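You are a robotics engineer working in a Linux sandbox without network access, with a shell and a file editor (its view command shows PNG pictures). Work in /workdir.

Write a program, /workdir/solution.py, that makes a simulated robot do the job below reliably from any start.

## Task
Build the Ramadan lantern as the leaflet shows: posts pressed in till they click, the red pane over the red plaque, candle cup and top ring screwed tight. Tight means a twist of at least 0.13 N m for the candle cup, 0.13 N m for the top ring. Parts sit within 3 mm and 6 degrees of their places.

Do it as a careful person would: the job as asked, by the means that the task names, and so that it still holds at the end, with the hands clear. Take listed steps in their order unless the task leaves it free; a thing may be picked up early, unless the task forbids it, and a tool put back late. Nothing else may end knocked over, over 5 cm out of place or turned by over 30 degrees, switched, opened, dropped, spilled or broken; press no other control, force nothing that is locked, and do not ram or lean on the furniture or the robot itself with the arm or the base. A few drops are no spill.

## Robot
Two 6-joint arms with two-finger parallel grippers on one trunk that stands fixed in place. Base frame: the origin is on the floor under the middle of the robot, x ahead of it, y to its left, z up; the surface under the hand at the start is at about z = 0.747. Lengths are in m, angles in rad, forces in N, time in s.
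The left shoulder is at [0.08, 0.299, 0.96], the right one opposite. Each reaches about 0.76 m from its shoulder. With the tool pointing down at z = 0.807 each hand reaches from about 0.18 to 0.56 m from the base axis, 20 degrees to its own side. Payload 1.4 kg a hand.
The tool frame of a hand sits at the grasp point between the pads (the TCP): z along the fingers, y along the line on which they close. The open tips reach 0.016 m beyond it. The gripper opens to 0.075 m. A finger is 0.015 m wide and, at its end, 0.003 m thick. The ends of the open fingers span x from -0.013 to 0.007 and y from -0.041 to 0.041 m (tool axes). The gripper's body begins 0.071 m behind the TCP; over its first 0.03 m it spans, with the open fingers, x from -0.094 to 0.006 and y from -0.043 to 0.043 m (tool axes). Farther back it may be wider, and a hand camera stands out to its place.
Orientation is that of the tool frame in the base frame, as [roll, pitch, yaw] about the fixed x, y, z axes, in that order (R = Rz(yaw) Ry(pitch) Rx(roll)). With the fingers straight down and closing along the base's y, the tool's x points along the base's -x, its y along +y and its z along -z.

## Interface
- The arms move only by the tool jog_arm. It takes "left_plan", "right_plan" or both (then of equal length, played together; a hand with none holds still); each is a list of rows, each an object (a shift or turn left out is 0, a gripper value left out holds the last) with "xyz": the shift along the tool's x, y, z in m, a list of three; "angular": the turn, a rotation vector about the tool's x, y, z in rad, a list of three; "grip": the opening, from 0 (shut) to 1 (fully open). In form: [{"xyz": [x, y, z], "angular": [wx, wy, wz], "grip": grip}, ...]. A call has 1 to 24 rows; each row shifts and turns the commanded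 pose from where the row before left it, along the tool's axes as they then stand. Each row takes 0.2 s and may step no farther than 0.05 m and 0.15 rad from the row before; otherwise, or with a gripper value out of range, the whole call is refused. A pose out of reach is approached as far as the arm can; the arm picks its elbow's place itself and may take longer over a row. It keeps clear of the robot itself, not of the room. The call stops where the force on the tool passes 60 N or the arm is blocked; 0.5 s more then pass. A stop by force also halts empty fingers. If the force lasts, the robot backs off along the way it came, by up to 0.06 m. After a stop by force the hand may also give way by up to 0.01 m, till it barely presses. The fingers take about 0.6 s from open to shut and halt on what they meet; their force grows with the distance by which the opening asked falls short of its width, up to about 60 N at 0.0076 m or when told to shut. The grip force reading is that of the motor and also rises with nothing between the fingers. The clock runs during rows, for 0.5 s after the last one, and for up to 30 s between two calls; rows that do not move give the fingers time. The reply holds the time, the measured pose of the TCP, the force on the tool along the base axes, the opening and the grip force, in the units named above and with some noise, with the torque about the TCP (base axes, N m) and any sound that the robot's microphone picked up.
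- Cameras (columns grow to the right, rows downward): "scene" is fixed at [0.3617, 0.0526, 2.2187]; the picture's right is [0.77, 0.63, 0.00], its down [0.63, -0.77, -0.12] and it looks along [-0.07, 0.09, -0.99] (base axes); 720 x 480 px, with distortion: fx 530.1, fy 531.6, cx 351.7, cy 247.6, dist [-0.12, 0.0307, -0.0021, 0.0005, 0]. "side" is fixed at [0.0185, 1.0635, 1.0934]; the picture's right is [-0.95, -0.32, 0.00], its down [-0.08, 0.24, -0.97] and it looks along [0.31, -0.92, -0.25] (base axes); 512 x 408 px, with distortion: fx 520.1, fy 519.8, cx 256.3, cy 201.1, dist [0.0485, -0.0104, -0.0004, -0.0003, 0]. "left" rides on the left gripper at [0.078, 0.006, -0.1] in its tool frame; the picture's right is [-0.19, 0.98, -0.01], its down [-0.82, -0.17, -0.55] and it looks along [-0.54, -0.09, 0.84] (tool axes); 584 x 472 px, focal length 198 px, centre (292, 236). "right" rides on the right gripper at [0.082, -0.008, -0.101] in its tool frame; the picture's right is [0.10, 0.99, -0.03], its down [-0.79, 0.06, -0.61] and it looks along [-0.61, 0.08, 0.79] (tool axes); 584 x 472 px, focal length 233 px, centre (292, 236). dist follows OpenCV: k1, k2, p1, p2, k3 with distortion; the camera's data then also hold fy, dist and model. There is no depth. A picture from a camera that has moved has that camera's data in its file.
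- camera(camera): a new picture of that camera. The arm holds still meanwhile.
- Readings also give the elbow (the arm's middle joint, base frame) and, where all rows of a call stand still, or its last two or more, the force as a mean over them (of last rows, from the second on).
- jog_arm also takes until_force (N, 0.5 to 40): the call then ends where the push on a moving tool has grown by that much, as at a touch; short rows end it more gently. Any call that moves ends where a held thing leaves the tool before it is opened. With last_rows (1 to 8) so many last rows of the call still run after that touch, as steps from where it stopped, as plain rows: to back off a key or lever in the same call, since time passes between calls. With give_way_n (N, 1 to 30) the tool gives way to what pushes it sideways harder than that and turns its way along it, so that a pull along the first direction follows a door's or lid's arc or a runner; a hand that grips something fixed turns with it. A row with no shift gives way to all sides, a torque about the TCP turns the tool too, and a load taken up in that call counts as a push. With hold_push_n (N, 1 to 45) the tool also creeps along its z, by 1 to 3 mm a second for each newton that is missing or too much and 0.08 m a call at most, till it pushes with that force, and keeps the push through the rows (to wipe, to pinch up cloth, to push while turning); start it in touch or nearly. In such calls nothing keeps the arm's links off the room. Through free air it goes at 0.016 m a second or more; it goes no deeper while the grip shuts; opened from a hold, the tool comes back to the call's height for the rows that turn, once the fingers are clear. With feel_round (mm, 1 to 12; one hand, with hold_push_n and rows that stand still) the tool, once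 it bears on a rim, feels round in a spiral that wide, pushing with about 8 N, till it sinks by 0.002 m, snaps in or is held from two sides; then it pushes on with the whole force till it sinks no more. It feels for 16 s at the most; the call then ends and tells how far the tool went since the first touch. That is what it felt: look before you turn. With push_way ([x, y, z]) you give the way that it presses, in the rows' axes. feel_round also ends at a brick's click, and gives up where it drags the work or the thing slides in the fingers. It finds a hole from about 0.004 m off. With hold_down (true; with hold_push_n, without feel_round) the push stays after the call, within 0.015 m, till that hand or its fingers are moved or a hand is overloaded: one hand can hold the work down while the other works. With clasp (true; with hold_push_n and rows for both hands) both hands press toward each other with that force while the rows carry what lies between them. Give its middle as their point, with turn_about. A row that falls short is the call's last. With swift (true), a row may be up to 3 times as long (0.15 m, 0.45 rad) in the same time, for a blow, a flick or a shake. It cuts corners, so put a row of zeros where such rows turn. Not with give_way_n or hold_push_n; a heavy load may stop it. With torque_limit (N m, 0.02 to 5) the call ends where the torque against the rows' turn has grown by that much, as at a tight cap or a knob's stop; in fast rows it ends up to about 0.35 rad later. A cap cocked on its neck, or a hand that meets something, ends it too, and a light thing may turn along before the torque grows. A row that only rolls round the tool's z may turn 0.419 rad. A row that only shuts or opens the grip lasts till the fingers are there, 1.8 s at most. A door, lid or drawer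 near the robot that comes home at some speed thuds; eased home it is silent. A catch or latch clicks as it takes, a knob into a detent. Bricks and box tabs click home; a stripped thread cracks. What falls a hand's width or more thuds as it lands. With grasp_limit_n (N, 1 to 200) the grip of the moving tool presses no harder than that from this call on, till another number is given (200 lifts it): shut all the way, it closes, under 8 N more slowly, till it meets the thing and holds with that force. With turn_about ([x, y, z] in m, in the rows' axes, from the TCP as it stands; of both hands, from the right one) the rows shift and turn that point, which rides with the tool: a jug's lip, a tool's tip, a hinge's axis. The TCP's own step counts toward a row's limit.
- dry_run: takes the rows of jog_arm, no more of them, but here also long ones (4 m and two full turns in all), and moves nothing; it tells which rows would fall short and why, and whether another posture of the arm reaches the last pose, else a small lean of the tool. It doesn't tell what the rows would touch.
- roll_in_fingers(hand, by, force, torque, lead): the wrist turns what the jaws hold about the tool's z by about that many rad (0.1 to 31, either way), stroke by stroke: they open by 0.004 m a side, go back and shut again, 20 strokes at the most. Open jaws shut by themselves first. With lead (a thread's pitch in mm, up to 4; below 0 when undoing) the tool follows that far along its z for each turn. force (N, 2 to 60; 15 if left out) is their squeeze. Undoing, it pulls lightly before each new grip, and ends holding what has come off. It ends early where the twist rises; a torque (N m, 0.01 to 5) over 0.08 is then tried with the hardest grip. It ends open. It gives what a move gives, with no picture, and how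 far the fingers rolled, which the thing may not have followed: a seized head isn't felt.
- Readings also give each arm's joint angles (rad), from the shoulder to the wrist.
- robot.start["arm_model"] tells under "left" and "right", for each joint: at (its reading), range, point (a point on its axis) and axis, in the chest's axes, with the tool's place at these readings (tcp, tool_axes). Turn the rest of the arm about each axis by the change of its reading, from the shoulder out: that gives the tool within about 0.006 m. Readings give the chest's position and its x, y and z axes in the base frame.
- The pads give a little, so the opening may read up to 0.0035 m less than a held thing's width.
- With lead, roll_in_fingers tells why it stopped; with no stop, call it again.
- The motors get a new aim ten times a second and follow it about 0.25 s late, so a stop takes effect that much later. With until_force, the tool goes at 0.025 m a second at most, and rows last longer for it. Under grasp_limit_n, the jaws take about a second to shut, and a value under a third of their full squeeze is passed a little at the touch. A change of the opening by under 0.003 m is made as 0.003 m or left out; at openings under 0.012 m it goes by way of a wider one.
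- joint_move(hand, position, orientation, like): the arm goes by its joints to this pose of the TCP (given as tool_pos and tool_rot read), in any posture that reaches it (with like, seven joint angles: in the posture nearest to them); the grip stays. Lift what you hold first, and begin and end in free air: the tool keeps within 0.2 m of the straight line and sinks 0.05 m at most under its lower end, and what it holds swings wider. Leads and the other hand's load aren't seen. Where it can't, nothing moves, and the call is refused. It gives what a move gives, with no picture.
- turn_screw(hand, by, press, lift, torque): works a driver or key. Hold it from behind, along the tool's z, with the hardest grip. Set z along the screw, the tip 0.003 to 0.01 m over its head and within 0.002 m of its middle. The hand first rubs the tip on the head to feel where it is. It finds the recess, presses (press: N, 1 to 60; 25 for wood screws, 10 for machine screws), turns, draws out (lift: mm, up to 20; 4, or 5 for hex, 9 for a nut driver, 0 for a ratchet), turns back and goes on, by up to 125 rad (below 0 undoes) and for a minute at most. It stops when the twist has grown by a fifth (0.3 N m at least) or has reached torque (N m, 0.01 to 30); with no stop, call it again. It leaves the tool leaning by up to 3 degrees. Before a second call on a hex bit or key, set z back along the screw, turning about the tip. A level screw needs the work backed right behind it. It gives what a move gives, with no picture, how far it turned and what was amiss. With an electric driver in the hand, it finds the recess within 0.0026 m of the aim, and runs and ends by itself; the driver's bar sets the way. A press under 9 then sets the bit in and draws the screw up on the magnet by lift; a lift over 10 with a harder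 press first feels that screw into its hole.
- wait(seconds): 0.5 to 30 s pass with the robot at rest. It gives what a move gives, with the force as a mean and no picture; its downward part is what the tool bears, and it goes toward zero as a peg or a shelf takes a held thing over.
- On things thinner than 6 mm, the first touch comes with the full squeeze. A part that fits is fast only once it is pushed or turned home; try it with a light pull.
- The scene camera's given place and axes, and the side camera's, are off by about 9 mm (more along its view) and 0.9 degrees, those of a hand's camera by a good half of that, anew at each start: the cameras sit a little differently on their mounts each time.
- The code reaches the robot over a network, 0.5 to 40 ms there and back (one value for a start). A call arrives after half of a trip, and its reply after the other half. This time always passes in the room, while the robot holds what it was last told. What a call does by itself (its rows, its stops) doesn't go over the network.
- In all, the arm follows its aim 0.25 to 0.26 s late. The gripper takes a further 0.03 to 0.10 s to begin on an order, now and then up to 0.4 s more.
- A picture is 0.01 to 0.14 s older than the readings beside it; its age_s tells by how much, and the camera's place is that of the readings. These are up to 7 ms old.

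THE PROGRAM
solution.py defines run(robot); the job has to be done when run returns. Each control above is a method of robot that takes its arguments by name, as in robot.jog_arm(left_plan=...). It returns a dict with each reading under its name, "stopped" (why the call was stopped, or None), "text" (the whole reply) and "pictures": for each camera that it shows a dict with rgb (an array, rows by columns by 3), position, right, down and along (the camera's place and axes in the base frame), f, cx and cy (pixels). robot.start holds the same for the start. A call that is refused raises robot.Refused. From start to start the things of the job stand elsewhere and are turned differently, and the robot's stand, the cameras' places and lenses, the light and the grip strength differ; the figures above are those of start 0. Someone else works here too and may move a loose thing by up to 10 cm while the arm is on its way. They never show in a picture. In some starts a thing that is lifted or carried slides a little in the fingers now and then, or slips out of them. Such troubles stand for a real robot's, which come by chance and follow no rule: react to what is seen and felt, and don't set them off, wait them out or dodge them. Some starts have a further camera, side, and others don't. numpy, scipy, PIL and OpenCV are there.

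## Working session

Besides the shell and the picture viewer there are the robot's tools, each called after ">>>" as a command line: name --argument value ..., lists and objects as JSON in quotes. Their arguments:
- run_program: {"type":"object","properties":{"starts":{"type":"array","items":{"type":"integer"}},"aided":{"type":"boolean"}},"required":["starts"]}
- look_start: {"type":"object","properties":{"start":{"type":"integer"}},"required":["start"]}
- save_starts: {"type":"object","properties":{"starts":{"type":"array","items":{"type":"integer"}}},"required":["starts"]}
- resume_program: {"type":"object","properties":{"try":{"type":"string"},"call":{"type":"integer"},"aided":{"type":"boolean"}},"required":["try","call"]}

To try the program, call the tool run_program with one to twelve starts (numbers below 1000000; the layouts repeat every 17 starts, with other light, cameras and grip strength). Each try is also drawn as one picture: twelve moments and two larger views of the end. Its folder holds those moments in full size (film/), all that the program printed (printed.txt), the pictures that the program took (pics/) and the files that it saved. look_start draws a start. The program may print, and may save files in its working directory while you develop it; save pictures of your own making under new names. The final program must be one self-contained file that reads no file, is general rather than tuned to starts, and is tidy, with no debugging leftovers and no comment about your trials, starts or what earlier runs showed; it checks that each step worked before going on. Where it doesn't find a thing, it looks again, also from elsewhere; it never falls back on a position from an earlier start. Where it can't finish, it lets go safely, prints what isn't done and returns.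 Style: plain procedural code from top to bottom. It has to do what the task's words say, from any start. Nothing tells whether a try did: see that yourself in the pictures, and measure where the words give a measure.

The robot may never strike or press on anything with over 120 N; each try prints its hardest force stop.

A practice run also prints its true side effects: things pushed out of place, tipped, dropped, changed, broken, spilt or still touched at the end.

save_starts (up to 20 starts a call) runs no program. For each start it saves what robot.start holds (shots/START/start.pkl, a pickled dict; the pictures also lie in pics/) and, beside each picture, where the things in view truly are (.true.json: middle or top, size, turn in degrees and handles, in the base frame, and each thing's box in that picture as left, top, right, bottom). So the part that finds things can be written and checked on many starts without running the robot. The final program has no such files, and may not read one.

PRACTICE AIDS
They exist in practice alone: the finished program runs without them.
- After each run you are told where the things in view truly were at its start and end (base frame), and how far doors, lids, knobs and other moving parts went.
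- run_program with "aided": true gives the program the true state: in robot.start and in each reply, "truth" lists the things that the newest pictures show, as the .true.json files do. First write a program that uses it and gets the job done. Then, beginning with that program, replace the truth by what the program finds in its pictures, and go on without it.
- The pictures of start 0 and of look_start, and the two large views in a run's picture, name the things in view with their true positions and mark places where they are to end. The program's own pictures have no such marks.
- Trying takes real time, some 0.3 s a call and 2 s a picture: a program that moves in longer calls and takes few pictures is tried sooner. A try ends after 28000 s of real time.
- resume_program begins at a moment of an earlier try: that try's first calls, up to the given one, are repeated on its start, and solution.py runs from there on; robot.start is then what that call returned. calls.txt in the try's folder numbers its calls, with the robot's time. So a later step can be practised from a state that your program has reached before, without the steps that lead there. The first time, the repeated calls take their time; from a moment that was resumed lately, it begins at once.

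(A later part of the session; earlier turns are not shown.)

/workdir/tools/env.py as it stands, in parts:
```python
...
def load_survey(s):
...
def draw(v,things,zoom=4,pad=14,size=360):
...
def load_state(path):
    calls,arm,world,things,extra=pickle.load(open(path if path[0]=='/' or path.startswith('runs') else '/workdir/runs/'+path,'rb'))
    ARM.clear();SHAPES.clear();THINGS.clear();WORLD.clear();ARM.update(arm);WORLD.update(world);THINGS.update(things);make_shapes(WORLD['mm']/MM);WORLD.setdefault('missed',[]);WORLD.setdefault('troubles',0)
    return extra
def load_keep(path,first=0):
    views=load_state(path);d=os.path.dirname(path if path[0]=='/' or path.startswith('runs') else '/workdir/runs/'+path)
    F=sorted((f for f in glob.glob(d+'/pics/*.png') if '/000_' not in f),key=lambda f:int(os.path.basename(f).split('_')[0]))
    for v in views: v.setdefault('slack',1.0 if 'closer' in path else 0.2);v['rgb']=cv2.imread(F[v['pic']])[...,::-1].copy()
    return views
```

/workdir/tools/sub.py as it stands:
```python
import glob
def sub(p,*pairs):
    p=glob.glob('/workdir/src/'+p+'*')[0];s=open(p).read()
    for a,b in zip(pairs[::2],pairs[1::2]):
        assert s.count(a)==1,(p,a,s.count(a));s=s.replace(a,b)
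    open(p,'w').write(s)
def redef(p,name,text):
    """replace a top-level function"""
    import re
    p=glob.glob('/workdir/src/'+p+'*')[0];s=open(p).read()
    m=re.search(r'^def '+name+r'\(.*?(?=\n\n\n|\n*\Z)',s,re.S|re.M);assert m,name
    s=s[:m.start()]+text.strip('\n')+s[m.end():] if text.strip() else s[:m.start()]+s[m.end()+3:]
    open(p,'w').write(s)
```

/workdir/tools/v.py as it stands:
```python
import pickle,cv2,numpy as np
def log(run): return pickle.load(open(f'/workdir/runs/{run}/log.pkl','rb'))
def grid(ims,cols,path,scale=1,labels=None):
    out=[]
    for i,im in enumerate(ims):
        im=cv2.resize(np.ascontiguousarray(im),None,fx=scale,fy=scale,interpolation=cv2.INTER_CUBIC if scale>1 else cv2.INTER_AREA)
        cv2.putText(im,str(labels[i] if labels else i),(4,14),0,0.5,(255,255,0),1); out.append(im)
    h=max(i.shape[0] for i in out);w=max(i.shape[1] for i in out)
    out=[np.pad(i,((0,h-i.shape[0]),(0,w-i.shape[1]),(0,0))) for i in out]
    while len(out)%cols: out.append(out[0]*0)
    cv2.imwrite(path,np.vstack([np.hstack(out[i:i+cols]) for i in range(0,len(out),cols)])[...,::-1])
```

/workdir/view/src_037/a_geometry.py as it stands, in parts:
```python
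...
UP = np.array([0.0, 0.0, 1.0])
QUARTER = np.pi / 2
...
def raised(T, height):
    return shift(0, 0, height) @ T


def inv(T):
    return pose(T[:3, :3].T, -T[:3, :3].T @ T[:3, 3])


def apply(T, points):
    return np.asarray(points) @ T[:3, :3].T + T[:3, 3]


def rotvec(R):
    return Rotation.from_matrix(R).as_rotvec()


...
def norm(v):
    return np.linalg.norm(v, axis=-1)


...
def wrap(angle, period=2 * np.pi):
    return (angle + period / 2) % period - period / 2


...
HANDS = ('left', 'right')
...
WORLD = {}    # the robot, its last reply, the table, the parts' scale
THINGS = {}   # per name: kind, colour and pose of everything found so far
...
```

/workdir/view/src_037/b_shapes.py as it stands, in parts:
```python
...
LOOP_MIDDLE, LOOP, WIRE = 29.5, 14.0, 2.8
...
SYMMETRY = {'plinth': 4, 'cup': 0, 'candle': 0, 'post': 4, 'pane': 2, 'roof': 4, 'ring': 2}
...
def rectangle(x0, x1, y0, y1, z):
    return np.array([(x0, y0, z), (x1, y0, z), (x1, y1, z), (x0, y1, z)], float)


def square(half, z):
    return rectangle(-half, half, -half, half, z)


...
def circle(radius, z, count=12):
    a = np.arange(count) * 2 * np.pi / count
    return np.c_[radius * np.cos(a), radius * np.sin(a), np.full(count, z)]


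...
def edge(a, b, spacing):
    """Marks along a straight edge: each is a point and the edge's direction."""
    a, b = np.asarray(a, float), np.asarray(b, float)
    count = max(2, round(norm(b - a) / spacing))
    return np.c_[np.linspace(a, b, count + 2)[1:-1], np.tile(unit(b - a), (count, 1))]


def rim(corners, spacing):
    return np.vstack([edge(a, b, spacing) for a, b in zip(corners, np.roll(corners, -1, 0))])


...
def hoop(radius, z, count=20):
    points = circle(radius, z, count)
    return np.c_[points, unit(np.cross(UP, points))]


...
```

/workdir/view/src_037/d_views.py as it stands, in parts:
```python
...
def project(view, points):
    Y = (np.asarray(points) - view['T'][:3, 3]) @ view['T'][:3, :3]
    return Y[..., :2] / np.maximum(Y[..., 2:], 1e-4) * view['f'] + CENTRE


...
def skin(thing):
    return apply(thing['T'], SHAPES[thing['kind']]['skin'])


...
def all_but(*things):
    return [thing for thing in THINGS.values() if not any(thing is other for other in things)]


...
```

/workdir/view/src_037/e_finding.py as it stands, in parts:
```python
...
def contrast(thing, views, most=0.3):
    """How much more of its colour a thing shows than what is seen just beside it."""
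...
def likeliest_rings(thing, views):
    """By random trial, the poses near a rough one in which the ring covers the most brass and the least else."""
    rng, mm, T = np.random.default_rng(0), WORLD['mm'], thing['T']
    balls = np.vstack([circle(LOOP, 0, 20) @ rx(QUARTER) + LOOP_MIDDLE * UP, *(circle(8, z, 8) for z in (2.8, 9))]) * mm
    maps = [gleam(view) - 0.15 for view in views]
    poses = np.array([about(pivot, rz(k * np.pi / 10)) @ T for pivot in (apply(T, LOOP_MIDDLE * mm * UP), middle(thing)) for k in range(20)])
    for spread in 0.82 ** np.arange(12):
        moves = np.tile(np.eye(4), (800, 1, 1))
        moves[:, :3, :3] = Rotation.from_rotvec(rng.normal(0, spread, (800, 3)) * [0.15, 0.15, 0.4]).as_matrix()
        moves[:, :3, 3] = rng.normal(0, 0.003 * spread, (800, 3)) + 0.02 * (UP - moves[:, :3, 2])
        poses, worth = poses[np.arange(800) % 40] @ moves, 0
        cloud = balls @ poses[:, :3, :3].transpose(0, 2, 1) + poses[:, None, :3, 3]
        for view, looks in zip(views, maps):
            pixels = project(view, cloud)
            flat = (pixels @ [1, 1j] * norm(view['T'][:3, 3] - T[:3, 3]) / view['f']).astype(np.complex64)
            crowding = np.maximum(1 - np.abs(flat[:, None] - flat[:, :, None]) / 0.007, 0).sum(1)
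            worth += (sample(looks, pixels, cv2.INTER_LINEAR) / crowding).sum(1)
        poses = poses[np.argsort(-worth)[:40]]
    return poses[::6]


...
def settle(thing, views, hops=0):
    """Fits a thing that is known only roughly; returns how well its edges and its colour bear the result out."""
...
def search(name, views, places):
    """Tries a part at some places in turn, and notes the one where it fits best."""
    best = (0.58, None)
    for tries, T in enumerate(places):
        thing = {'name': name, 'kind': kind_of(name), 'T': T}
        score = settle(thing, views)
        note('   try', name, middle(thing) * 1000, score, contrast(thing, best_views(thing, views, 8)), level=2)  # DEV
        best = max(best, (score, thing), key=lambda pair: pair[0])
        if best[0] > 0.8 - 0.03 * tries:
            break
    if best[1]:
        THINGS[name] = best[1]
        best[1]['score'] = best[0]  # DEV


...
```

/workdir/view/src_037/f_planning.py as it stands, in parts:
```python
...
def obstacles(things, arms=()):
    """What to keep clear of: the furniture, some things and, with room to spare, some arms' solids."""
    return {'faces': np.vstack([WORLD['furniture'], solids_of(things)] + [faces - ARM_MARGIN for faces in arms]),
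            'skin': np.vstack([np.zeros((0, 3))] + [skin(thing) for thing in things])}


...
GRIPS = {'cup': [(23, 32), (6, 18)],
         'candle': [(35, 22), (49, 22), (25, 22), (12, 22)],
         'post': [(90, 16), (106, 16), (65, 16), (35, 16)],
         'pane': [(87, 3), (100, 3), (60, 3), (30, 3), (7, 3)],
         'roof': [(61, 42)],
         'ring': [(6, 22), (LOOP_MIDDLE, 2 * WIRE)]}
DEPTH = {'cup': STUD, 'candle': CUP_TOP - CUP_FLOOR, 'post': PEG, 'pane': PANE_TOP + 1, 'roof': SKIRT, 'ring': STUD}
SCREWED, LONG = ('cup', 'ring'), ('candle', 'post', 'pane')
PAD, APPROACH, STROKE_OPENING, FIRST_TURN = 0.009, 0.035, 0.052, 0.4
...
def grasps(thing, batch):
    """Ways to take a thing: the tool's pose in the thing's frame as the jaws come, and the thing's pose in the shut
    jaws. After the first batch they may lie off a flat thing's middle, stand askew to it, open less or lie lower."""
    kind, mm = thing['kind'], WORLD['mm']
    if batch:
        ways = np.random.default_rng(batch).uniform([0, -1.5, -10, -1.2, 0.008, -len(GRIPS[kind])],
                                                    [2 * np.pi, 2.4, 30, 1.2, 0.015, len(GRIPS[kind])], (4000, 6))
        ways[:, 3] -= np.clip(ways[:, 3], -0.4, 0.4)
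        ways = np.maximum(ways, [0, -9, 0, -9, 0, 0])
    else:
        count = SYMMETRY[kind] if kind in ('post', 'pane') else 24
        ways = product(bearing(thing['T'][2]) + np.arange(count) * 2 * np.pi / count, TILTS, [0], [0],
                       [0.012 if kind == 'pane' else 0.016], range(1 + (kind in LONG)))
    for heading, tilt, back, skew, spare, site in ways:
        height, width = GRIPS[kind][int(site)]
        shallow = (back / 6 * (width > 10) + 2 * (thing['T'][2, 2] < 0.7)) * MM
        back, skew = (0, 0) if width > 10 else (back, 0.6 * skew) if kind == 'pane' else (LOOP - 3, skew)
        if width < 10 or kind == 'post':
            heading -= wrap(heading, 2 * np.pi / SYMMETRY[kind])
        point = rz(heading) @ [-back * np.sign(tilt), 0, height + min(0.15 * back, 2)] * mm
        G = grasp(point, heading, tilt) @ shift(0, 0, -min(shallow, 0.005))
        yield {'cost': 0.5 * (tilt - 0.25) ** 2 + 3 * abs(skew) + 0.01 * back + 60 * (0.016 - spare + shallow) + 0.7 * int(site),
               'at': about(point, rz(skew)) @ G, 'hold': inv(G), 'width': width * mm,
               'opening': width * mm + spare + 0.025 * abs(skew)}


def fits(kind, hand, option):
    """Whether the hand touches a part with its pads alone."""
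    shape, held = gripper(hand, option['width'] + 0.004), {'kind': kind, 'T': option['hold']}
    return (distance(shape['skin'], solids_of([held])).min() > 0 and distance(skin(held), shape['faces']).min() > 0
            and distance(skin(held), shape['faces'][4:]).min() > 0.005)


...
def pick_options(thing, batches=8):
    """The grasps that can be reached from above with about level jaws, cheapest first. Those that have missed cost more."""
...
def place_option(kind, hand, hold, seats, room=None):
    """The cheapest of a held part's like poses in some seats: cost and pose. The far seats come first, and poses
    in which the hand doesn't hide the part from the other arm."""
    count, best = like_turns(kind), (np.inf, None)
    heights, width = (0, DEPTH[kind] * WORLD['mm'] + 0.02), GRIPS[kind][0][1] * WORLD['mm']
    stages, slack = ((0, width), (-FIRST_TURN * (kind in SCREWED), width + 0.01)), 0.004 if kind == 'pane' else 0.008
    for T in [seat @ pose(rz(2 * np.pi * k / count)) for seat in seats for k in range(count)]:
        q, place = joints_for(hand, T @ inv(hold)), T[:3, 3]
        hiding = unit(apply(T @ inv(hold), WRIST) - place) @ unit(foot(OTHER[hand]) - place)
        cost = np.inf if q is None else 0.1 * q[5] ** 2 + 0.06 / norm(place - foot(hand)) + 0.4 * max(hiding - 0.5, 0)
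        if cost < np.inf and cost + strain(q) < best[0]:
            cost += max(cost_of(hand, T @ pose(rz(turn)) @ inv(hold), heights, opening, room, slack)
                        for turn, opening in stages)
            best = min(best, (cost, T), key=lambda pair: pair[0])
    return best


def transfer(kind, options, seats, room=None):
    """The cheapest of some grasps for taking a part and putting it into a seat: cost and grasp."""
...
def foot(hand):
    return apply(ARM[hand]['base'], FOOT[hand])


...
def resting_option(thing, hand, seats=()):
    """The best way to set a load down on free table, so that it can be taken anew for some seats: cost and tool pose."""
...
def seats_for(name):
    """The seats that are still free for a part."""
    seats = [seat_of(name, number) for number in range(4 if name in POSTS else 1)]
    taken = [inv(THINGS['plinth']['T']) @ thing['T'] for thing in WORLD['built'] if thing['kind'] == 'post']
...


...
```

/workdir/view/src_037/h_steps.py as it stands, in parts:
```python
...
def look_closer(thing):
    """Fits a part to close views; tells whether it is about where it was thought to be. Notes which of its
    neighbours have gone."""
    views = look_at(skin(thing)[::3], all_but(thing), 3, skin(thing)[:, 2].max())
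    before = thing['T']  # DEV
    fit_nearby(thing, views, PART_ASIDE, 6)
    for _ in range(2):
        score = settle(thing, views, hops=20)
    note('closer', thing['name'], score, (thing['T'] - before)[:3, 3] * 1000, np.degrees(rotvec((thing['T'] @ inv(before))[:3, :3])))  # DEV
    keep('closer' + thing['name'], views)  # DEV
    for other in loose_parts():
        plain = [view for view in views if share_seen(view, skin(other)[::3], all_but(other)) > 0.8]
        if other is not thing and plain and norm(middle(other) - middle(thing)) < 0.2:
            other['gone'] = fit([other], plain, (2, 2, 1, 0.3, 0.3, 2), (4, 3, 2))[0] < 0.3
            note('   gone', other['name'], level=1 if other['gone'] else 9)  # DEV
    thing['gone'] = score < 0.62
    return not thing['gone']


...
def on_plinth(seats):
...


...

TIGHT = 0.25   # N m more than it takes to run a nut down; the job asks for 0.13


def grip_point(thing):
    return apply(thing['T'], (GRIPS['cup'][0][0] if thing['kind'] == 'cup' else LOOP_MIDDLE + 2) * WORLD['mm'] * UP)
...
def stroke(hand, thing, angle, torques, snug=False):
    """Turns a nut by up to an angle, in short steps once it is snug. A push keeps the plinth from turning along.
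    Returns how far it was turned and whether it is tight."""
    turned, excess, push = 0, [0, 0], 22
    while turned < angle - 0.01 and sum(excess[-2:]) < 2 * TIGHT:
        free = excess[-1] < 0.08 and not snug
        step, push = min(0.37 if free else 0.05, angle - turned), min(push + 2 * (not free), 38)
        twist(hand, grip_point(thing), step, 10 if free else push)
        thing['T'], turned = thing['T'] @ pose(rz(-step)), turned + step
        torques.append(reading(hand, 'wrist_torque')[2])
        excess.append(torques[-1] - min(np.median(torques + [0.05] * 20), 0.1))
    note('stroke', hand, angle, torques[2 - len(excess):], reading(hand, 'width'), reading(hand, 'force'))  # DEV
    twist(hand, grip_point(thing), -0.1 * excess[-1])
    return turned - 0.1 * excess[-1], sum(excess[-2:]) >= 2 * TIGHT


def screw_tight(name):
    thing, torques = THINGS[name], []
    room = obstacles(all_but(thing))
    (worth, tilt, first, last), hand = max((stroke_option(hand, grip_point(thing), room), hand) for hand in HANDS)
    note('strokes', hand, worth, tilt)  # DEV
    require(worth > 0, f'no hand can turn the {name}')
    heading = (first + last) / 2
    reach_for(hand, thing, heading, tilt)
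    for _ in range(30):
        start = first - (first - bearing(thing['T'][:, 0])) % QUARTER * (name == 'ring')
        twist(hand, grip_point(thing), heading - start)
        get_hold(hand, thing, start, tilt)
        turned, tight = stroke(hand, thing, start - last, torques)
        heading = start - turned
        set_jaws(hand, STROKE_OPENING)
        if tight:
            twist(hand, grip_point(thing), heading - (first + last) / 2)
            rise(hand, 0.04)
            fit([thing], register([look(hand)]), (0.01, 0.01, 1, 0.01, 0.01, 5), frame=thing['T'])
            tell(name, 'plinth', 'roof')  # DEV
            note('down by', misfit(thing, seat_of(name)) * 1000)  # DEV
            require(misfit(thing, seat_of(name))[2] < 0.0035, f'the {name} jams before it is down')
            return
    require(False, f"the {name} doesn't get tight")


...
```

```bash
cd /workdir && for d in runs/03[67]_start*; do echo "$(basename $d) $(sed -n '1,/down by/p' $d/log.txt | grep "stroke " | tail -1 | cut -d' ' -f5- | cut -c1-120) || $(sed -n '/carried/,/== cup/p' $d/log.txt | grep "stroke " | cut -d' ' -f5- | cut -d']' -f1)"; done; cat > /tmp/q2.py <<'E'
exec(open('/workdir/tools/env.py').read())
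import glob
F=sorted(glob.glob('runs/037_start69/keep_*closerring.pkl'));print(F)
load_state(F[0]);th=THINGS['ring'];seats=on_plinth(seats_for('ring'));room=obstacles(all_but(th))
print(seats[0][:3,3],foot('left'),foot('right'))
up={**th,'T':np.eye(4)}
for o in list(grasps(up,0))[:19]:
    print(round(np.degrees(np.arctan2(o['at'][0,2],-o['at'][2,2]))),fits('ring','left',o),[round(place_option('ring',h,o['hold'],seats,room)[0],2) for h in HANDS])
cost,o=transfer('ring',pick_options(th),seats,room);th.update(hold=o['hold'],width=o['width'])
t=time.time();c,T=resting_option(th,'left',seats);print(cost,c,time.time()-t,T@th['hold'])
th['T']=raised(T@th['hold'],-0.003)
for b in (1,8):
    cost,o=transfer('ring',pick_options(th,b),seats,room);print(b,cost,o['cost'],np.degrees(np.arccos(-o['at'][2,2])))
for f in F[1:]:
    load_state(f);th=THINGS['ring'];print(th['T'][2],skin(th)[:,2].min()-WORLD['table'],[(round(o['cost'],2),round(np.degrees(np.arccos(-o['at'][2,2])))) for o in pick_options(th,1)[:6]])
E
python3 /tmp/q2.py
```

```text
036_start51 [0.03, 0.06, 0.17, 0.12, 0.76] 0.029 [1.1, -3.1, 8.3] || [0.31, 0.6
036_start52 [0.15, 0.12, 0.8] 0.032 [3.2, -2.4, 12.1] || [0.52, 0.87
036_start53 [0.06, 0.2, 0.26, 0.2, 0.62] 0.031 [3.1, -3.5, 28.2] || [0.36, 0.89
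036_start55 [0.05, 0.03, 0.05, 0.07, 0.22, 0.2, 0.49] 0.029 [0.0, -1.1, 23.5] || [0.27, 0.54
036_start56 [0.04, 0.0, 0.17, 0.13, 0.2, 0.25, 0.74] 0.029 [4.0, 0.2, 28.7] || [0.29, 0.66
036_start57 [0.05, 0.04, 0.06, 0.1, 0.09, 0.03, 0.13, 0.21, 0.16, 0.18, 0.56] 0.032 [1.8, -1.6, 25.0] || [0.54, 0.56
036_start58 [0.08, 0.05, 0.05, 0.07, 0.06, 0.07, 0.11, 0.15, 0.31, 0.7] 0.032 [0.0, -0.9, 21.4] || [0.5, 0.69
036_start59 [0.05, 0.22, 0.24, 0.28, 0.3, 0.62] 0.032 [-0.7, -1.3, 26.1] || [0.44, 0.72
036_start60 [0.48, 0.83] 0.031 [-1.2, -0.8, 25.8] || [0.39, 0.59
036_start61 [0.06, 0.06, 0.06, 0.06, 0.07, 0.09, 0.08, 0.09, 0.2, 0.26, 0.24, 0.19, 0.34, 0.67] 0.032 [0.2, -0.5, 26.8] || [0.44, 0.32
036_start62 [0.14, 0.42, 0.58] 0.032 [0.1, -0.6, 26.1] || [0.38, 0.65
036_start71 [0.04, 0.05, 0.1, 0.16, 0.19, 0.12, 0.68] 0.031 [-0.9, -1.9, 8.5] || [0.24, 0.68
037_start63 [0.06, 0.15, 0.18, 0.23, 0.25, 0.2, 0.99] 0.029 [1.8, -6.6, 27.7] || [0.73
037_start64 [0.12, 0.01, 0.06, 0.07, 0.09, 0.08, 0.1, 0.2, 0.2, 0.26, 0.48] 0.03 [-0.7, -1.5, 23.9] || [0.35, 0.82
037_start65 [0.11, 0.1, 0.07, 0.21, 0.23, 0.19, 0.43] 0.029 [1.4, -0.1, 26.2] || [0.45, 0.45
037_start66 [0.04, 0.18, 0.17, 0.2, 0.23, 0.46] 0.031 [5.3, -3.9, 27.3] || [0.38, 0.82
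037_start67 [0.08, 0.1, 0.07, 0.07, 0.04, 0.07, 0.1, 0.16, 0.14, 0.46, 0.85] 0.032 [1.2, 0.6, 26.2] || [0.36, 0.73
037_start68 [0.1, 0.07, 0.26, 0.23, 0.3, 0.34] 0.029 [1.1, -2.5, 26.3] || [0.38, 0.49
037_start69 [0.14, 0.13, 0.77] 0.032 [3.1, -1.0, 13.7] || [0.39, 0.67
037_start70 [0.13, 0.23, 0.28, 0.46] 0.031 [-3.1, 1.1, 22.9] || [0.34, 0.49
037_start72 [0.05, 0.04, 0.04, 0.07, 0.14, 0.12, 0.2, 0.29, 0.28, 0.29, 0.37] 0.029 [1.0, -0.1, 28.1] || [0.23, 0.32, 0.24, 0.35, 0.25
037_start77 [0.72] 0.031 [1.2, -0.6, 11.7] || [0.3, 0.61
037_start79 [0.52, 0.87] 0.032 [2.2, -1.5, 22.9] || [0.44, 0.9
037_start88 [0.01, 0.03, 0.04, 0.18, 0.15, 0.25, 0.25, 0.19, 0.26, 0.33, 0.41] 0.031 [1.2, 0.8, 27.5] || [0.34, 0.41
['runs/037_start69/keep_0822_closerring.pkl', 'runs/037_start69/keep_0849_closerring.pkl', 'runs/037_start69/keep_0877_closerring.pkl', 'runs/037_start69/keep_0904_closerring.pkl', 'runs/037_start69/keep_0936_closerring.pkl', 'runs/037_start69/keep_0961_closerring.pkl']
[0.31 0.08 0.94] [0.06 0.3  0.95] [ 0.04 -0.3   0.95]
15 True [np.float64(1.8), inf]
0 True [np.float64(2.23), inf]
25 True [np.float64(2.02), np.float64(1.97)]
35 True [inf, inf]
-15 True [np.float64(2.13), inf]
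-30 True [np.float64(2.43), inf]
45 True [inf, inf]
52 True [inf, inf]
60 True [np.float64(2.12), np.float64(2.06)]
67 True [np.float64(1.98), np.float64(1.93)]
75 True [np.float64(1.8), np.float64(1.75)]
-45 True [np.float64(2.17), inf]
-60 True [np.float64(2.34), inf]
-70 True [inf, inf]
-80 True [inf, inf]
82 True [np.float64(1.75), np.float64(1.52)]
90 True [inf, np.float64(1.57)]
-90 True [inf, inf]
104 True [inf, inf]
4.344835400687995 3.499527225357471 7.828650951385498 [[ 0.43 -0.12  0.89  0.43]
 [ 0.9  -0.02 -0.44  0.22]
 [ 0.07  0.99  0.1   0.75]
 [ 0.    0.    0.    1.  ]]
1 3.11032798356299 1.2633491062931146 75.0
8 3.11032798356299 1.2633491062931146 75.0
[ 0.1   0.96 -0.26  0.75] -0.002339098107840165 [(np.float64(0.96), 75), (np.float64(1.08), 82), (np.float64(1.23), 90), (np.float64(1.61), 70), (np.float64(1.74), 60), (np.float64(2.25), 104)]
[-0.09  0.96 -0.26  0.75] -0.0019585654576508293 [(np.float64(1.05), 82), (np.float64(1.2), 90), (np.float64(1.79), 75), (np.float64(9.45), 104)]
[ 0.03  0.97 -0.24  0.75] -0.0023543174496302166 [(np.float64(1.14), 82), (np.float64(1.29), 90), (np.float64(1.46), 60), (np.float64(1.67), 70), (np.float64(1.85), 75), (np.float64(3.43), 90)]
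[-0.08  0.97 -0.25  0.75] -0.0004898519890393915 [(np.float64(0.85), 75), (np.float64(0.97), 82), (np.float64(2.83), 90)]
[-0.08  0.97 -0.24  0.75] -0.0020742260193823414 [(np.float64(1.12), 82), (np.float64(1.27), 90), (np.float64(1.44), 60), (np.float64(1.65), 70), (np.float64(1.8), 75), (np.float64(3.37), 90)]
```

```bash
cd /workdir && cat > /tmp/q3.py <<'E'
exec(open('/workdir/tools/env.py').read())
import glob
ims=[]
H={'post':np.vstack([rim(square(11,12),3),rim(square(11,0),3)]),'candle':np.vstack([hoop(16,14,30),hoop(16,0,30)]),'pane':np.vstack([rim(rectangle(-30,30,-9,9,z),4) for z in (0,20)])}
for pat in ('closerpost3','closercandle','closerred'):
  for f in glob.glob(f'runs/037_start77/keep_*{pat}.pkl'):
    V=load_keep(f);th=THINGS[{'closerpost3':'post 3','closercandle':'candle','closerred':'red'}[pat]]
    print(th['T'][2,3]-WORLD['table'])
    for v in V:
        M=apply(th['T'],H[th['kind']][:,:3]*WORLD['mm']);uv=project(v,M);a=np.clip(uv.min(0)-14,0,[570,460]).astype(int);b=np.clip(uv.max(0)+14,a+8,[584,472]).astype(int);z=280/max(b-a)
        im=cv2.resize(v['rgb'][a[1]:b[1],a[0]:b[0]],None,fx=z,fy=z,interpolation=cv2.INTER_CUBIC)
        for p in (uv-a+0.5)*z-0.5: cv2.circle(im,tuple(np.round(p*16).astype(int)),12,(0,255,255),-1,cv2.LINE_AA,4)
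        ims.append(im[::-1,::-1])
grid(ims,3,'view/a.png')
E
python3 /tmp/q3.py
```

```text
0.011066451998260285
0.012721243514210001
0.011558420133370939
```

View /workdir/view/a.png

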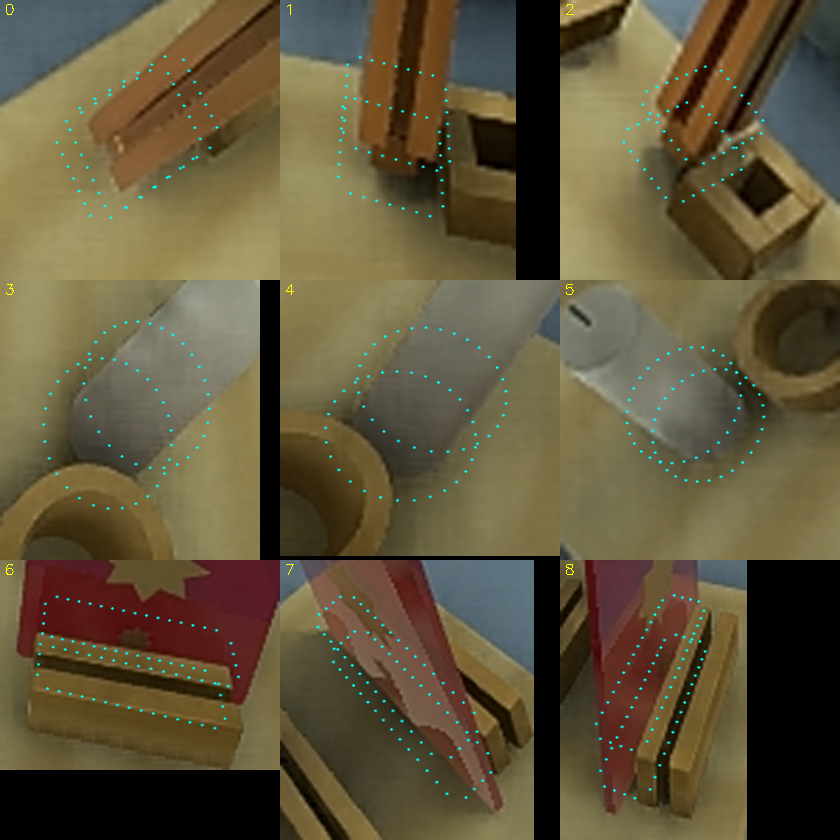

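```bash
cd /workdir && python3 - <<'E'
import sys;sys.path.insert(0,'/workdir/tools')
from sub import *
sub('e_','''    """By random trial, the poses near a rough one in which the ring covers the most brass and the least else."""''',
 '''    """By random trial, the poses near a rough one in which the ring covers the most brass and the least else.
    It can't lie with its loop on edge."""''',
 '''        poses, worth = poses[np.arange(800) % 40] @ moves, 0
''','''        poses = poses[np.arange(800) % 40] @ moves
        worth = -99.0 * (np.abs(poses[:, 2, 0]) > 0.72)
''')
E
cat > /tmp/q4.py <<'E'
exec(open('/workdir/tools/env.py').read())
F=sorted(glob.glob('runs/037_start*/keep_*closerring.pkl')+glob.glob('runs/036_start5[139]/keep_*closerring.pkl'))
for f in F[int(sys.argv[1])::2]:
    V=load_keep(f);th=THINGS['ring'];b=th['T']
    for _ in range(2): s=settle(th,V,hops=20)
    print(f[5:27],round(s,2),round(contrast(th,V,1),2),th['T'][2,:3],round(skin(th)[:,2].min()*1000-WORLD['table']*1000),round(norm((th['T']-b)[:3,3])*1000),flush=True)
E
(python3 /tmp/q4.py 0 > /tmp/o0 & python3 /tmp/q4.py 1 > /tmp/o1; wait); sort /tmp/o0 /tmp/o1
python3 - <<'E'
exec(open('/workdir/tools/env.py').read())
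for s in range(17):
    v,th=load_survey(s)
    print(s,{k:t[0].get('size') for k,t in th.items() if k not in ('plinth','post','cup','ring','roof','candle','red','green','blue','yellow','leaflet','post board','pane board')})
E
```

```text
036_start51/keep_0881_ 0.89 0.81 [-0.02  0.99  0.14] 1 0
036_start53/keep_0102_ 1.06 0.49 [-0.02  0.97 -0.26] 12 0
036_start53/keep_0916_ 1.01 0.51 [ 0.01  0.97 -0.26] 12 0
036_start53/keep_0945_ 1.09 0.37 [ 0.12  0.96 -0.26] -2 0
036_start53/keep_1012_ 0.47 0.23 [ 0.42 -0.54  0.73] 183 11
036_start53/keep_1032_ 1.12 0.38 [-0.13  0.96 -0.26] -5 0
036_start53/keep_1040_ 1.11 0.35 [-0.1   0.96 -0.26] -3 0
036_start59/keep_0873_ 0.89 0.4 [-0.57  0.82 -0.02] 1 0
037_start63/keep_0807_ 1.1 0.5 [-0.1   0.96 -0.25] 10 0
037_start64/keep_0871_ 1.07 0.78 [ 0.01  0.97 -0.25] 13 0
037_start65/keep_0836_ 1.04 0.75 [0.   0.99 0.12] 0 0
037_start66/keep_0890_ 1.02 0.67 [-0.05  0.96 -0.26] 12 0
037_start67/keep_0823_ 1.08 0.77 [-0.02  0.97 -0.25] 11 0
037_start68/keep_0803_ 0.94 0.57 [-0.05  0.99  0.1 ] 2 0
037_start69/keep_0822_ 1.04 0.64 [-0.    0.97 -0.25] 12 0
037_start69/keep_0849_ 1.07 0.26 [ 0.1   0.96 -0.26] -2 0
037_start69/keep_0877_ 1.04 0.26 [-0.09  0.96 -0.26] -2 0
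037_start69/keep_0904_ 0.97 0.24 [ 0.03  0.97 -0.24] -2 0
037_start69/keep_0936_ 0.96 0.31 [-0.08  0.97 -0.25] 0 0
037_start69/keep_0961_ 0.97 0.24 [-0.08  0.97 -0.24] -2 0
037_start70/keep_0786_ 1.01 0.88 [-0.    0.97 -0.25] 13 1
037_start70/keep_0812_ 1.03 0.72 [-0.08  0.97 -0.24] 0 0
037_start72/keep_0949_ 0.98 0.6 [-0.07  0.96 -0.29] 9 1
037_start77/keep_0889_ 0.56 0.24 [ 0.02  1.   -0.08] 5 6
037_start77/keep_0908_ 0.62 0.28 [-0.22  0.93  0.28] 9 5
037_start77/keep_0931_ 0.36 0.09 [-0.76  0.08  0.65] -45 26
037_start77/keep_0950_ 0.63 0.34 [-0.47  0.59  0.66] 14 6
037_start77/keep_0962_ 0.66 0.32 [0.88 0.31 0.35] 10 4
037_start88/keep_0886_ 1.14 0.61 [ 0.01  0.96 -0.26] 9 0
037_start88/keep_0914_ 1.11 0.45 [-0.09  0.96 -0.25] -1 0
0 {'small yellow t-shirt': None, 'washing tub': [0.288, 0.215, 0.084]}
1 {'small yellow t-shirt': None, 'washing tub': [0.305, 0.206, 0.087]}
2 {'small yellow t-shirt': None, 'washing tub': [0.268, 0.217, 0.085]}
3 {'small yellow t-shirt': None, 'washing tub': [0.294, 0.219, 0.084]}
4 {'small yellow t-shirt': None, 'washing tub': [0.272, 0.208, 0.079]}
5 {'small yellow t-shirt': None, 'washing tub': [0.284, 0.213, 0.081]}
6 {'small yellow t-shirt': None, 'washing tub': [0.293, 0.211, 0.081]}
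7 {'small yellow t-shirt': None, 'washing tub': [0.298, 0.228, 0.08]}
8 {'small yellow t-shirt': None, 'washing tub': [0.269, 0.225, 0.082]}
9 {'small yellow t-shirt': None, 'washing tub': [0.276, 0.233, 0.091]}
10 {'small yellow t-shirt': None, 'washing tub': [0.291, 0.208, 0.085]}
11 {'small yellow t-shirt': None, 'washing tub': [0.291, 0.21, 0.083]}
12 {'small yellow t-shirt': None, 'washing tub': [0.304, 0.222, 0.09]}
13 {'small yellow t-shirt': None, 'washing tub': [0.296, 0.222, 0.086]}
14 {'small yellow t-shirt': None, 'washing tub': [0.293, 0.206, 0.087]}
15 {'small yellow t-shirt': None, 'washing tub': [0.276, 0.224, 0.08]}
16 {'small yellow t-shirt': None, 'washing tub': [0.296, 0.208, 0.079]}
```

```bash
cd /workdir && grep "closer post . 0.[67]" runs/03[5-7]*/log.txt | cut -c1-120; python3 - <<'E'
import sys;sys.path.insert(0,'/workdir/tools')
from sub import *
sub('h_',"""    thing['gone'] = score < 0.62
""","""    thing['gone'] = score < (0.62 if thing['kind'] == 'candle' else 0.75)
""")
sub('e_',"""        if best[0] > 0.8 - 0.03 * tries:""","""        if best[0] > (0.8 if name == 'candle' else 0.9) - 0.025 * tries:""")
sub('f_',"""         'post': [(90, 16), (106, 16), (65, 16), (35, 16)],""","""         'post': [(90, 16), (106, 16), (65, 16), (42, 16), (20, 16)],""",
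"""        back, skew = (0, 0) if width > 10 else (back, 0.6 * skew) if kind == 'pane' else (LOOP - 3, skew)
        if width < 10 or kind == 'post':
            heading -= wrap(heading, 2 * np.pi / SYMMETRY[kind])
""","""        flat = width < 10 or kind == 'post'
        back = 0 if width > 10 else back if kind == 'pane' else LOOP - 3
        skew *= flat * (1 if kind == 'ring' else 0.6)
        heading -= wrap(heading, 2 * np.pi / SYMMETRY[kind]) if flat else 0
""",
"""    heights, width = (0, DEPTH[kind] * WORLD['mm'] + 0.02), GRIPS[kind][0][1] * WORLD['mm']""",
"""    heights, width = (0.003 * (kind in SCREWED), DEPTH[kind] * WORLD['mm'] + 0.02), GRIPS[kind][0][1] * WORLD['mm']""")
sub('h_',"""TIGHT = 0.25   # N m more than it takes to run a nut down; the job asks for 0.13


""","""def is_tight(twists):
    \"\"\"Whether the twists of some steps, beyond what it takes to run a nut down, lie well over the 0.13 N m asked for.\"\"\"
    return sum(twists[-2:]) / 2 > 0.25 or sum(twists[-20:]) / 20 > 0.18


""",
"""    turned, excess, push = 0, [0, 0], 22
    while turned < angle - 0.01 and sum(excess[-2:]) < 2 * TIGHT:""","""    turned, excess, push = 0, [0], 22
    while turned < angle - 0.01 and not is_tight(excess):""",
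"torques[2 - len(excess):]","torques[1 - len(excess):]",
"""excess[-1], sum(excess[-2:]) >= 2 * TIGHT""","""excess[-1], is_tight(excess)""",
"""def screw_tight(name):
    thing,""","""def screw_tight(name):
    \"\"\"Turns the cup or the ring, stroke by stroke, till it is tight. Half turns let the pads lie flat on the ring's loop.\"\"\"
    thing,""",
"""    heading = (first + last) / 2
    reach_for""","""    heading, period = (first + last) / 2, np.pi if first - last > np.pi else QUARTER
    reach_for""",
"% QUARTER * (name == 'ring')","% period * (name == 'ring')")
E
cat > /tmp/q1.py <<'E'
exec(open('/workdir/tools/env.py').read())
for n in (545,552,558,564):
    load_state(f'037_start79/state_trouble{n}.pkl')
    th=THINGS['post 2'];t=time.time();O=pick_options(th);seats=on_plinth(seats_for('post 2'));room=obstacles(all_but(th))
    print(n,len(O),time.time()-t)
    if O:
        c,o=transfer('post',O,seats,room);print(c,o['cost'],apply(o['at'],PAD*UP)*1000,(th['T']@o['at'])[:3,2],(th['T']@o['at'])[2,1],o['opening'])
E
python3 /tmp/q1.py; python3 /tmp/q2.py | tail -32 | head -27; cat tools/t3.py 2>/dev/null || find . -name t3.py
```

```text
runs/035_start43/log.txt:#499 closer post 1 0.629 [-1.03  0.61 -1.19] [-0.05 -0.11 -4.52]
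runs/035_start43/log.txt:#579 closer post 2 0.775 [ 6.06  6.32 -5.06] [-2.03 -1.17  1.27]
runs/035_start43/log.txt:#613 closer post 2 0.745 [ 5.03  4.14 -0.32] [-1.51 -0.88 -0.3 ]
runs/035_start54/log.txt:#568 closer post 2 0.621 [-1.41 -1.46 -2.46] [-0.31  0.18  8.54]
runs/037_start66/log.txt:#434 closer post 4 0.619 [-0.68 -2.24 19.  ] [-1.09  0.58 -9.21]
545 1 18.438727378845215
16.915682051614034 13.915682051614032 [ 0.64  1.89 20.81] [ 0.2  -0.08 -0.98] 0.03936484096390525 0.03399016830752813
552 1 17.126118659973145
14.465560018700003 11.465560018700003 [ 0.64  1.89 20.81] [ 0.23 -0.06 -0.97] 0.07263775624210336 0.03399016830752813
558 1 12.862110614776611
16.375823685698798 13.375823685698796 [ 0.64  1.89 20.81] [ 0.21 -0.07 -0.98] 0.05143355487904122 0.03399016830752813
564 4 13.00903844833374
12.742487477567519 9.742487477567519 [ 0.64  1.89 20.81] [ 0.23 -0.04 -0.97] 0.08941791855256535 0.03399016830752813
['runs/037_start69/keep_0822_closerring.pkl', 'runs/037_start69/keep_0849_closerring.pkl', 'runs/037_start69/keep_0877_closerring.pkl', 'runs/037_start69/keep_0904_closerring.pkl', 'runs/037_start69/keep_0936_closerring.pkl', 'runs/037_start69/keep_0961_closerring.pkl']
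[0.31 0.08 0.94] [0.06 0.3  0.95] [ 0.04 -0.3   0.95]
15 True [np.float64(1.22), inf]
0 True [np.float64(1.56), inf]
25 True [np.float64(1.41), np.float64(1.36)]
35 True [np.float64(1.54), np.float64(1.48)]
-15 True [np.float64(1.43), inf]
-30 True [np.float64(1.68), inf]
45 True [np.float64(1.58), np.float64(1.52)]
52 True [np.float64(1.56), np.float64(1.5)]
60 True [np.float64(1.48), np.float64(1.43)]
67 True [np.float64(1.38), np.float64(1.32)]
75 True [np.float64(1.23), np.float64(1.17)]
-45 True [np.float64(1.48), inf]
-60 True [np.float64(1.73), inf]
-70 True [inf, inf]
-80 True [inf, inf]
82 True [np.float64(1.98), np.float64(1.02)]
90 True [inf, np.float64(0.89)]
-90 True [inf, inf]
104 True [inf, inf]
4.344835400687995 2.7867049067571883 5.660329103469849 [[ 0.43 -0.12  0.89  0.43]
 [ 0.9  -0.02 -0.44  0.22]
 [ 0.07  0.99  0.1   0.75]
 [ 0.    0.    0.    1.  ]]
1 2.3975056649627073 1.2633491062931146 75.0
8 2.3975056649627073 1.2633491062931146 75.0
exec(open('/workdir/tools/env.py').read())
VERB[0]=int(os.environ.get('V',0))
def d(o): return f"{o['hand'][0]}{np.degrees(np.arctan2(-o['at'][2,0],-o['at'][2,2])):.0f}"+(f"@{apply(o['at'],PAD*UP)[2]/WORLD['mm']:.0f}" if abs(apply(o['at'],PAD*UP)[2]/WORLD['mm']-GRIPS[thing['kind']][0][0])>4 else '')+(f"s{np.degrees(norm(rotvec((o['at']@o['hold'])[:3,:3]))):.0f}" if norm(rotvec((o['at']@o['hold'])[:3,:3]))>0.01 else '')
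for s in map(int,sys.argv[1:]):
    views,th,P=load_stage(s,'d');mm=WORLD['mm'];WORLD['panes']=read_leaflet(views);pl=THINGS['plinth'];WORLD['built']=[pl]
    out=[];t=time.time()
    for n in ['cup','candle','post 1','post 2','post 3','post 4',*WORLD['panes'],'roof','ring']:
        if n=='candle':
            out.append('cupstroke %.1f'%max(stroke_option(h,pl['T'][:3,3]+0.043*UP,obstacles(all_but(THINGS['cup'])))[0] for h in HANDS))
            t0=time.time();T=building_spot();out.append(f"[{time.time()-t0:.0f}s move {norm((T-pl['T'])[:3,3])*1000:.0f} r {[round(1000*norm((T[:3,3]-foot(h))[:2])) for h in HANDS]}]");pl['T']=T;THINGS['cup']['T']=T@seat_of('cup')
        thing=THINGS[n];seats=[pl['T']@x for x in seats_for(n)];po=pick_options(thing);room=obstacles(all_but(thing))
        c,o=transfer(thing['kind'],po,seats,room)
        if not o or c>0.7: out.append(f"{n[:2]} "+(f"{c:.1f}{d(o)}"+(f" gap{1000*clearance(o['hand'],joints_for(o['hand'],thing['T']@o['at']),o['opening'],room):.1f} y{(thing['T']@o['at'])[2,1]:.2f}" if c>3 else '') if o else f'NONE({len(po)})'))
        for k in range(3):
            if not o or place_option(thing['kind'],o['hand'],o['hold'],seats,room)[0]<HAND_OVER: break
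            thing.update(hold=o['hold'],width=o['width']);t0=time.time()
            if n=='ring':
                c,thing['T']=resting_option(thing,o['hand'],seats)
                if c<np.inf: thing['T']=thing['T']@thing['hold'];c2,o=transfer('ring',pick_options(thing),seats,room)
                out.append(f"lay {c:.1f} {d(o)} up{thing['T'][2,2] if c<np.inf else 0:.1f} ({time.time()-t0:.0f}s)");break
            m=hand_over_option(thing,o['hand'],seats,True);o=m and m[0]
            out.append(f"->{d(o) if o else 'FAIL'}({time.time()-t0:.0f}s)")
        thing['T']=seat=seats[0];WORLD['built'].append(thing)
    out.append('stroke %.1f'%max(stroke_option(h,seat[:3,3]+0.03*UP,obstacles(all_but(thing)))[0] for h in HANDS))
    print(s,round(time.time()-t),' '.join(out),flush=True)
```

```bash
cd /workdir && grep -A8 "#434 closer" runs/037_start66/log.txt | cut -c1-130; grep "try post" runs/037_start66/log.txt; cat > /tmp/q5.py <<'E'
exec(open('/workdir/tools/env.py').read())
ims=[]
for f,n in (('037_start66/keep_0434_closerpost4.pkl','post 4'),('035_start54/keep_0568_closerpost2.pkl','post 2'),('035_start43/keep_0499_closerpost1.pkl','post 1')):
    V=load_keep(f);th=THINGS[n];b=th['T'];ims+=[draw(v,[th],size=250) for v in V[:2]]
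    for k in range(3):
        s=settle(th,V,hops=20);print(f,round(s,2),round(contrast(th,V),2),(th['T']-b)[:3,3]*1000,np.degrees(rotvec((th['T']@inv(b))[:3,:3])),th['T'][2,3]-WORLD['table'])
    ims+=[draw(v,[th],size=250) for v in V[:2]]
grid(ims,4,'view/a.png')
E
python3 /tmp/q5.py
```

```text
#434 closer post 4 0.619 [-0.68 -2.24 19.  ] [-1.09  0.58 -9.21]
#446    try post 4 [ 373.42 -353.08  807.19] 0.232 -0.004
#446    try post 4 [ 384.69 -354.44  772.67] 0.296 0.006
#446    try post 4 [ 502.51 -326.61  808.57] 0.142 0.0
#446    try post 4 [ 400.29 -271.07  763.46] 0.204 0.018
#446    try post 4 [ 124.69 -452.56  817.25] 0.247 -0.001
#446    try post 4 [ 382.11 -378.18  774.05] 0.494 0.043
#446    try post 4 [ 110.59 -467.37  814.74] 0.212 0.001
#446    try post 4 [ 266.9  -394.82  762.49] 0.4 0.036
#88    try post 1 [392.86 342.23 811.34] 0.802 0.3
#88    try post 2 [324.36 353.98 811.5 ] 0.711 0.3
#88    try post 2 [392.87 391.77 816.21] 1.008 0.3
#88    try post 3 [324.36 353.98 811.5 ] 0.711 0.3
#88    try post 3 [342.62 403.29 815.08] 1.006 0.3
#88    try post 4 [324.36 353.98 811.5 ] 0.711 0.3
#88    try post 4 [ 306.63 -401.31  800.89] 0.72 0.3
#88    try post 4 [405.14 247.8  803.55] 0.459 0.3
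#88    try post 4 [ 320.09 -354.37  813.88] 0.458 0.206
#446    try post 4 [ 373.42 -353.08  807.19] 0.232 -0.004
#446    try post 4 [ 384.69 -354.44  772.67] 0.296 0.006
#446    try post 4 [ 502.51 -326.61  808.57] 0.142 0.0
#446    try post 4 [ 400.29 -271.07  763.46] 0.204 0.018
#446    try post 4 [ 124.69 -452.56  817.25] 0.247 -0.001
#446    try post 4 [ 382.11 -378.18  774.05] 0.494 0.043
#446    try post 4 [ 110.59 -467.37  814.74] 0.212 0.001
#446    try post 4 [ 266.9  -394.82  762.49] 0.4 0.036
#458    try post 4 [ 505.84 -415.1   803.85] 0.143 0.0
#458    try post 4 [ 386.72 -368.2   766.82] 0.356 0.031
#458    try post 4 [ 126.71 -456.04  806.89] 0.196 -0.0
#458    try post 4 [ 403.59 -266.35  768.3 ] 0.18 0.007
#458    try post 4 [ 532.99 -444.58  813.96] 0.153 0.0
#458    try post 4 [ 207.54 -342.43  764.38] 0.328 0.031
#458    try post 4 [ 522.83 -325.34  804.72] 0.156 0.0
#458    try post 4 [ 429.33 -394.77  759.97] 0.298 0.013
#471    try post 4 [237.16  50.79 812.17] 0.328 0.091
#471    try post 4 [ 458.19 -255.18  753.86] 0.239 -0.005
#471    try post 4 [256.08  73.59 812.61] 0.306 0.112
#471    try post 4 [ 400.81 -250.91  755.47] 0.226 -0.001
#471    try post 4 [192.45  32.   804.71] 0.309 0.073
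#471    try post 4 [ 442.03 -223.95  755.07] 0.208 -0.003
#471    try post 4 [289.36 -51.77 801.09] 0.319 0.119
#471    try post 4 [ 541.95 -225.5   754.69] 0.256 0.0
#485    try post 4 [322.24 354.98 815.82] 1.087 0.3
037_start66/keep_0434_closerpost4.pkl 0.61 0.12 [0.28 0.04 1.85] [-0.2   0.01 -0.42] 0.018488146256704696
037_start66/keep_0434_closerpost4.pkl 0.61 0.13 [ 0.22 -0.1   1.85] [-0.25 -0.01 -0.34] 0.018484172364563234
037_start66/keep_0434_closerpost4.pkl 0.61 0.12 [0.61 1.59 2.81] [-0.36  0.08 -0.53] 0.01944675367562365
035_start54/keep_0568_closerpost2.pkl 1.17 0.3 [-7.79 -7.34  2.5 ] [ 0.07  0.23 13.35] 0.00979032526634449
035_start54/keep_0568_closerpost2.pkl 1.17 0.3 [-7.86 -7.45  2.57] [ 0.07  0.24 13.29] 0.009861429208553374
035_start54/keep_0568_closerpost2.pkl 1.17 0.3 [-7.72 -7.35  2.47] [ 0.07  0.2  13.34] 0.009763651541076057
035_start43/keep_0499_closerpost1.pkl 1.16 0.3 [  2.99 -11.5    0.95] [-0.19 -0.33  7.94] 0.011074903680579729
035_start43/keep_0499_closerpost1.pkl 1.15 0.3 [  2.86 -11.45   0.98] [-0.17 -0.29  7.95] 0.01111097289298002
035_start43/keep_0499_closerpost1.pkl 1.14 0.3 [  2.89 -11.44   0.97] [-0.16 -0.3   7.97] 0.011100909637602685
```

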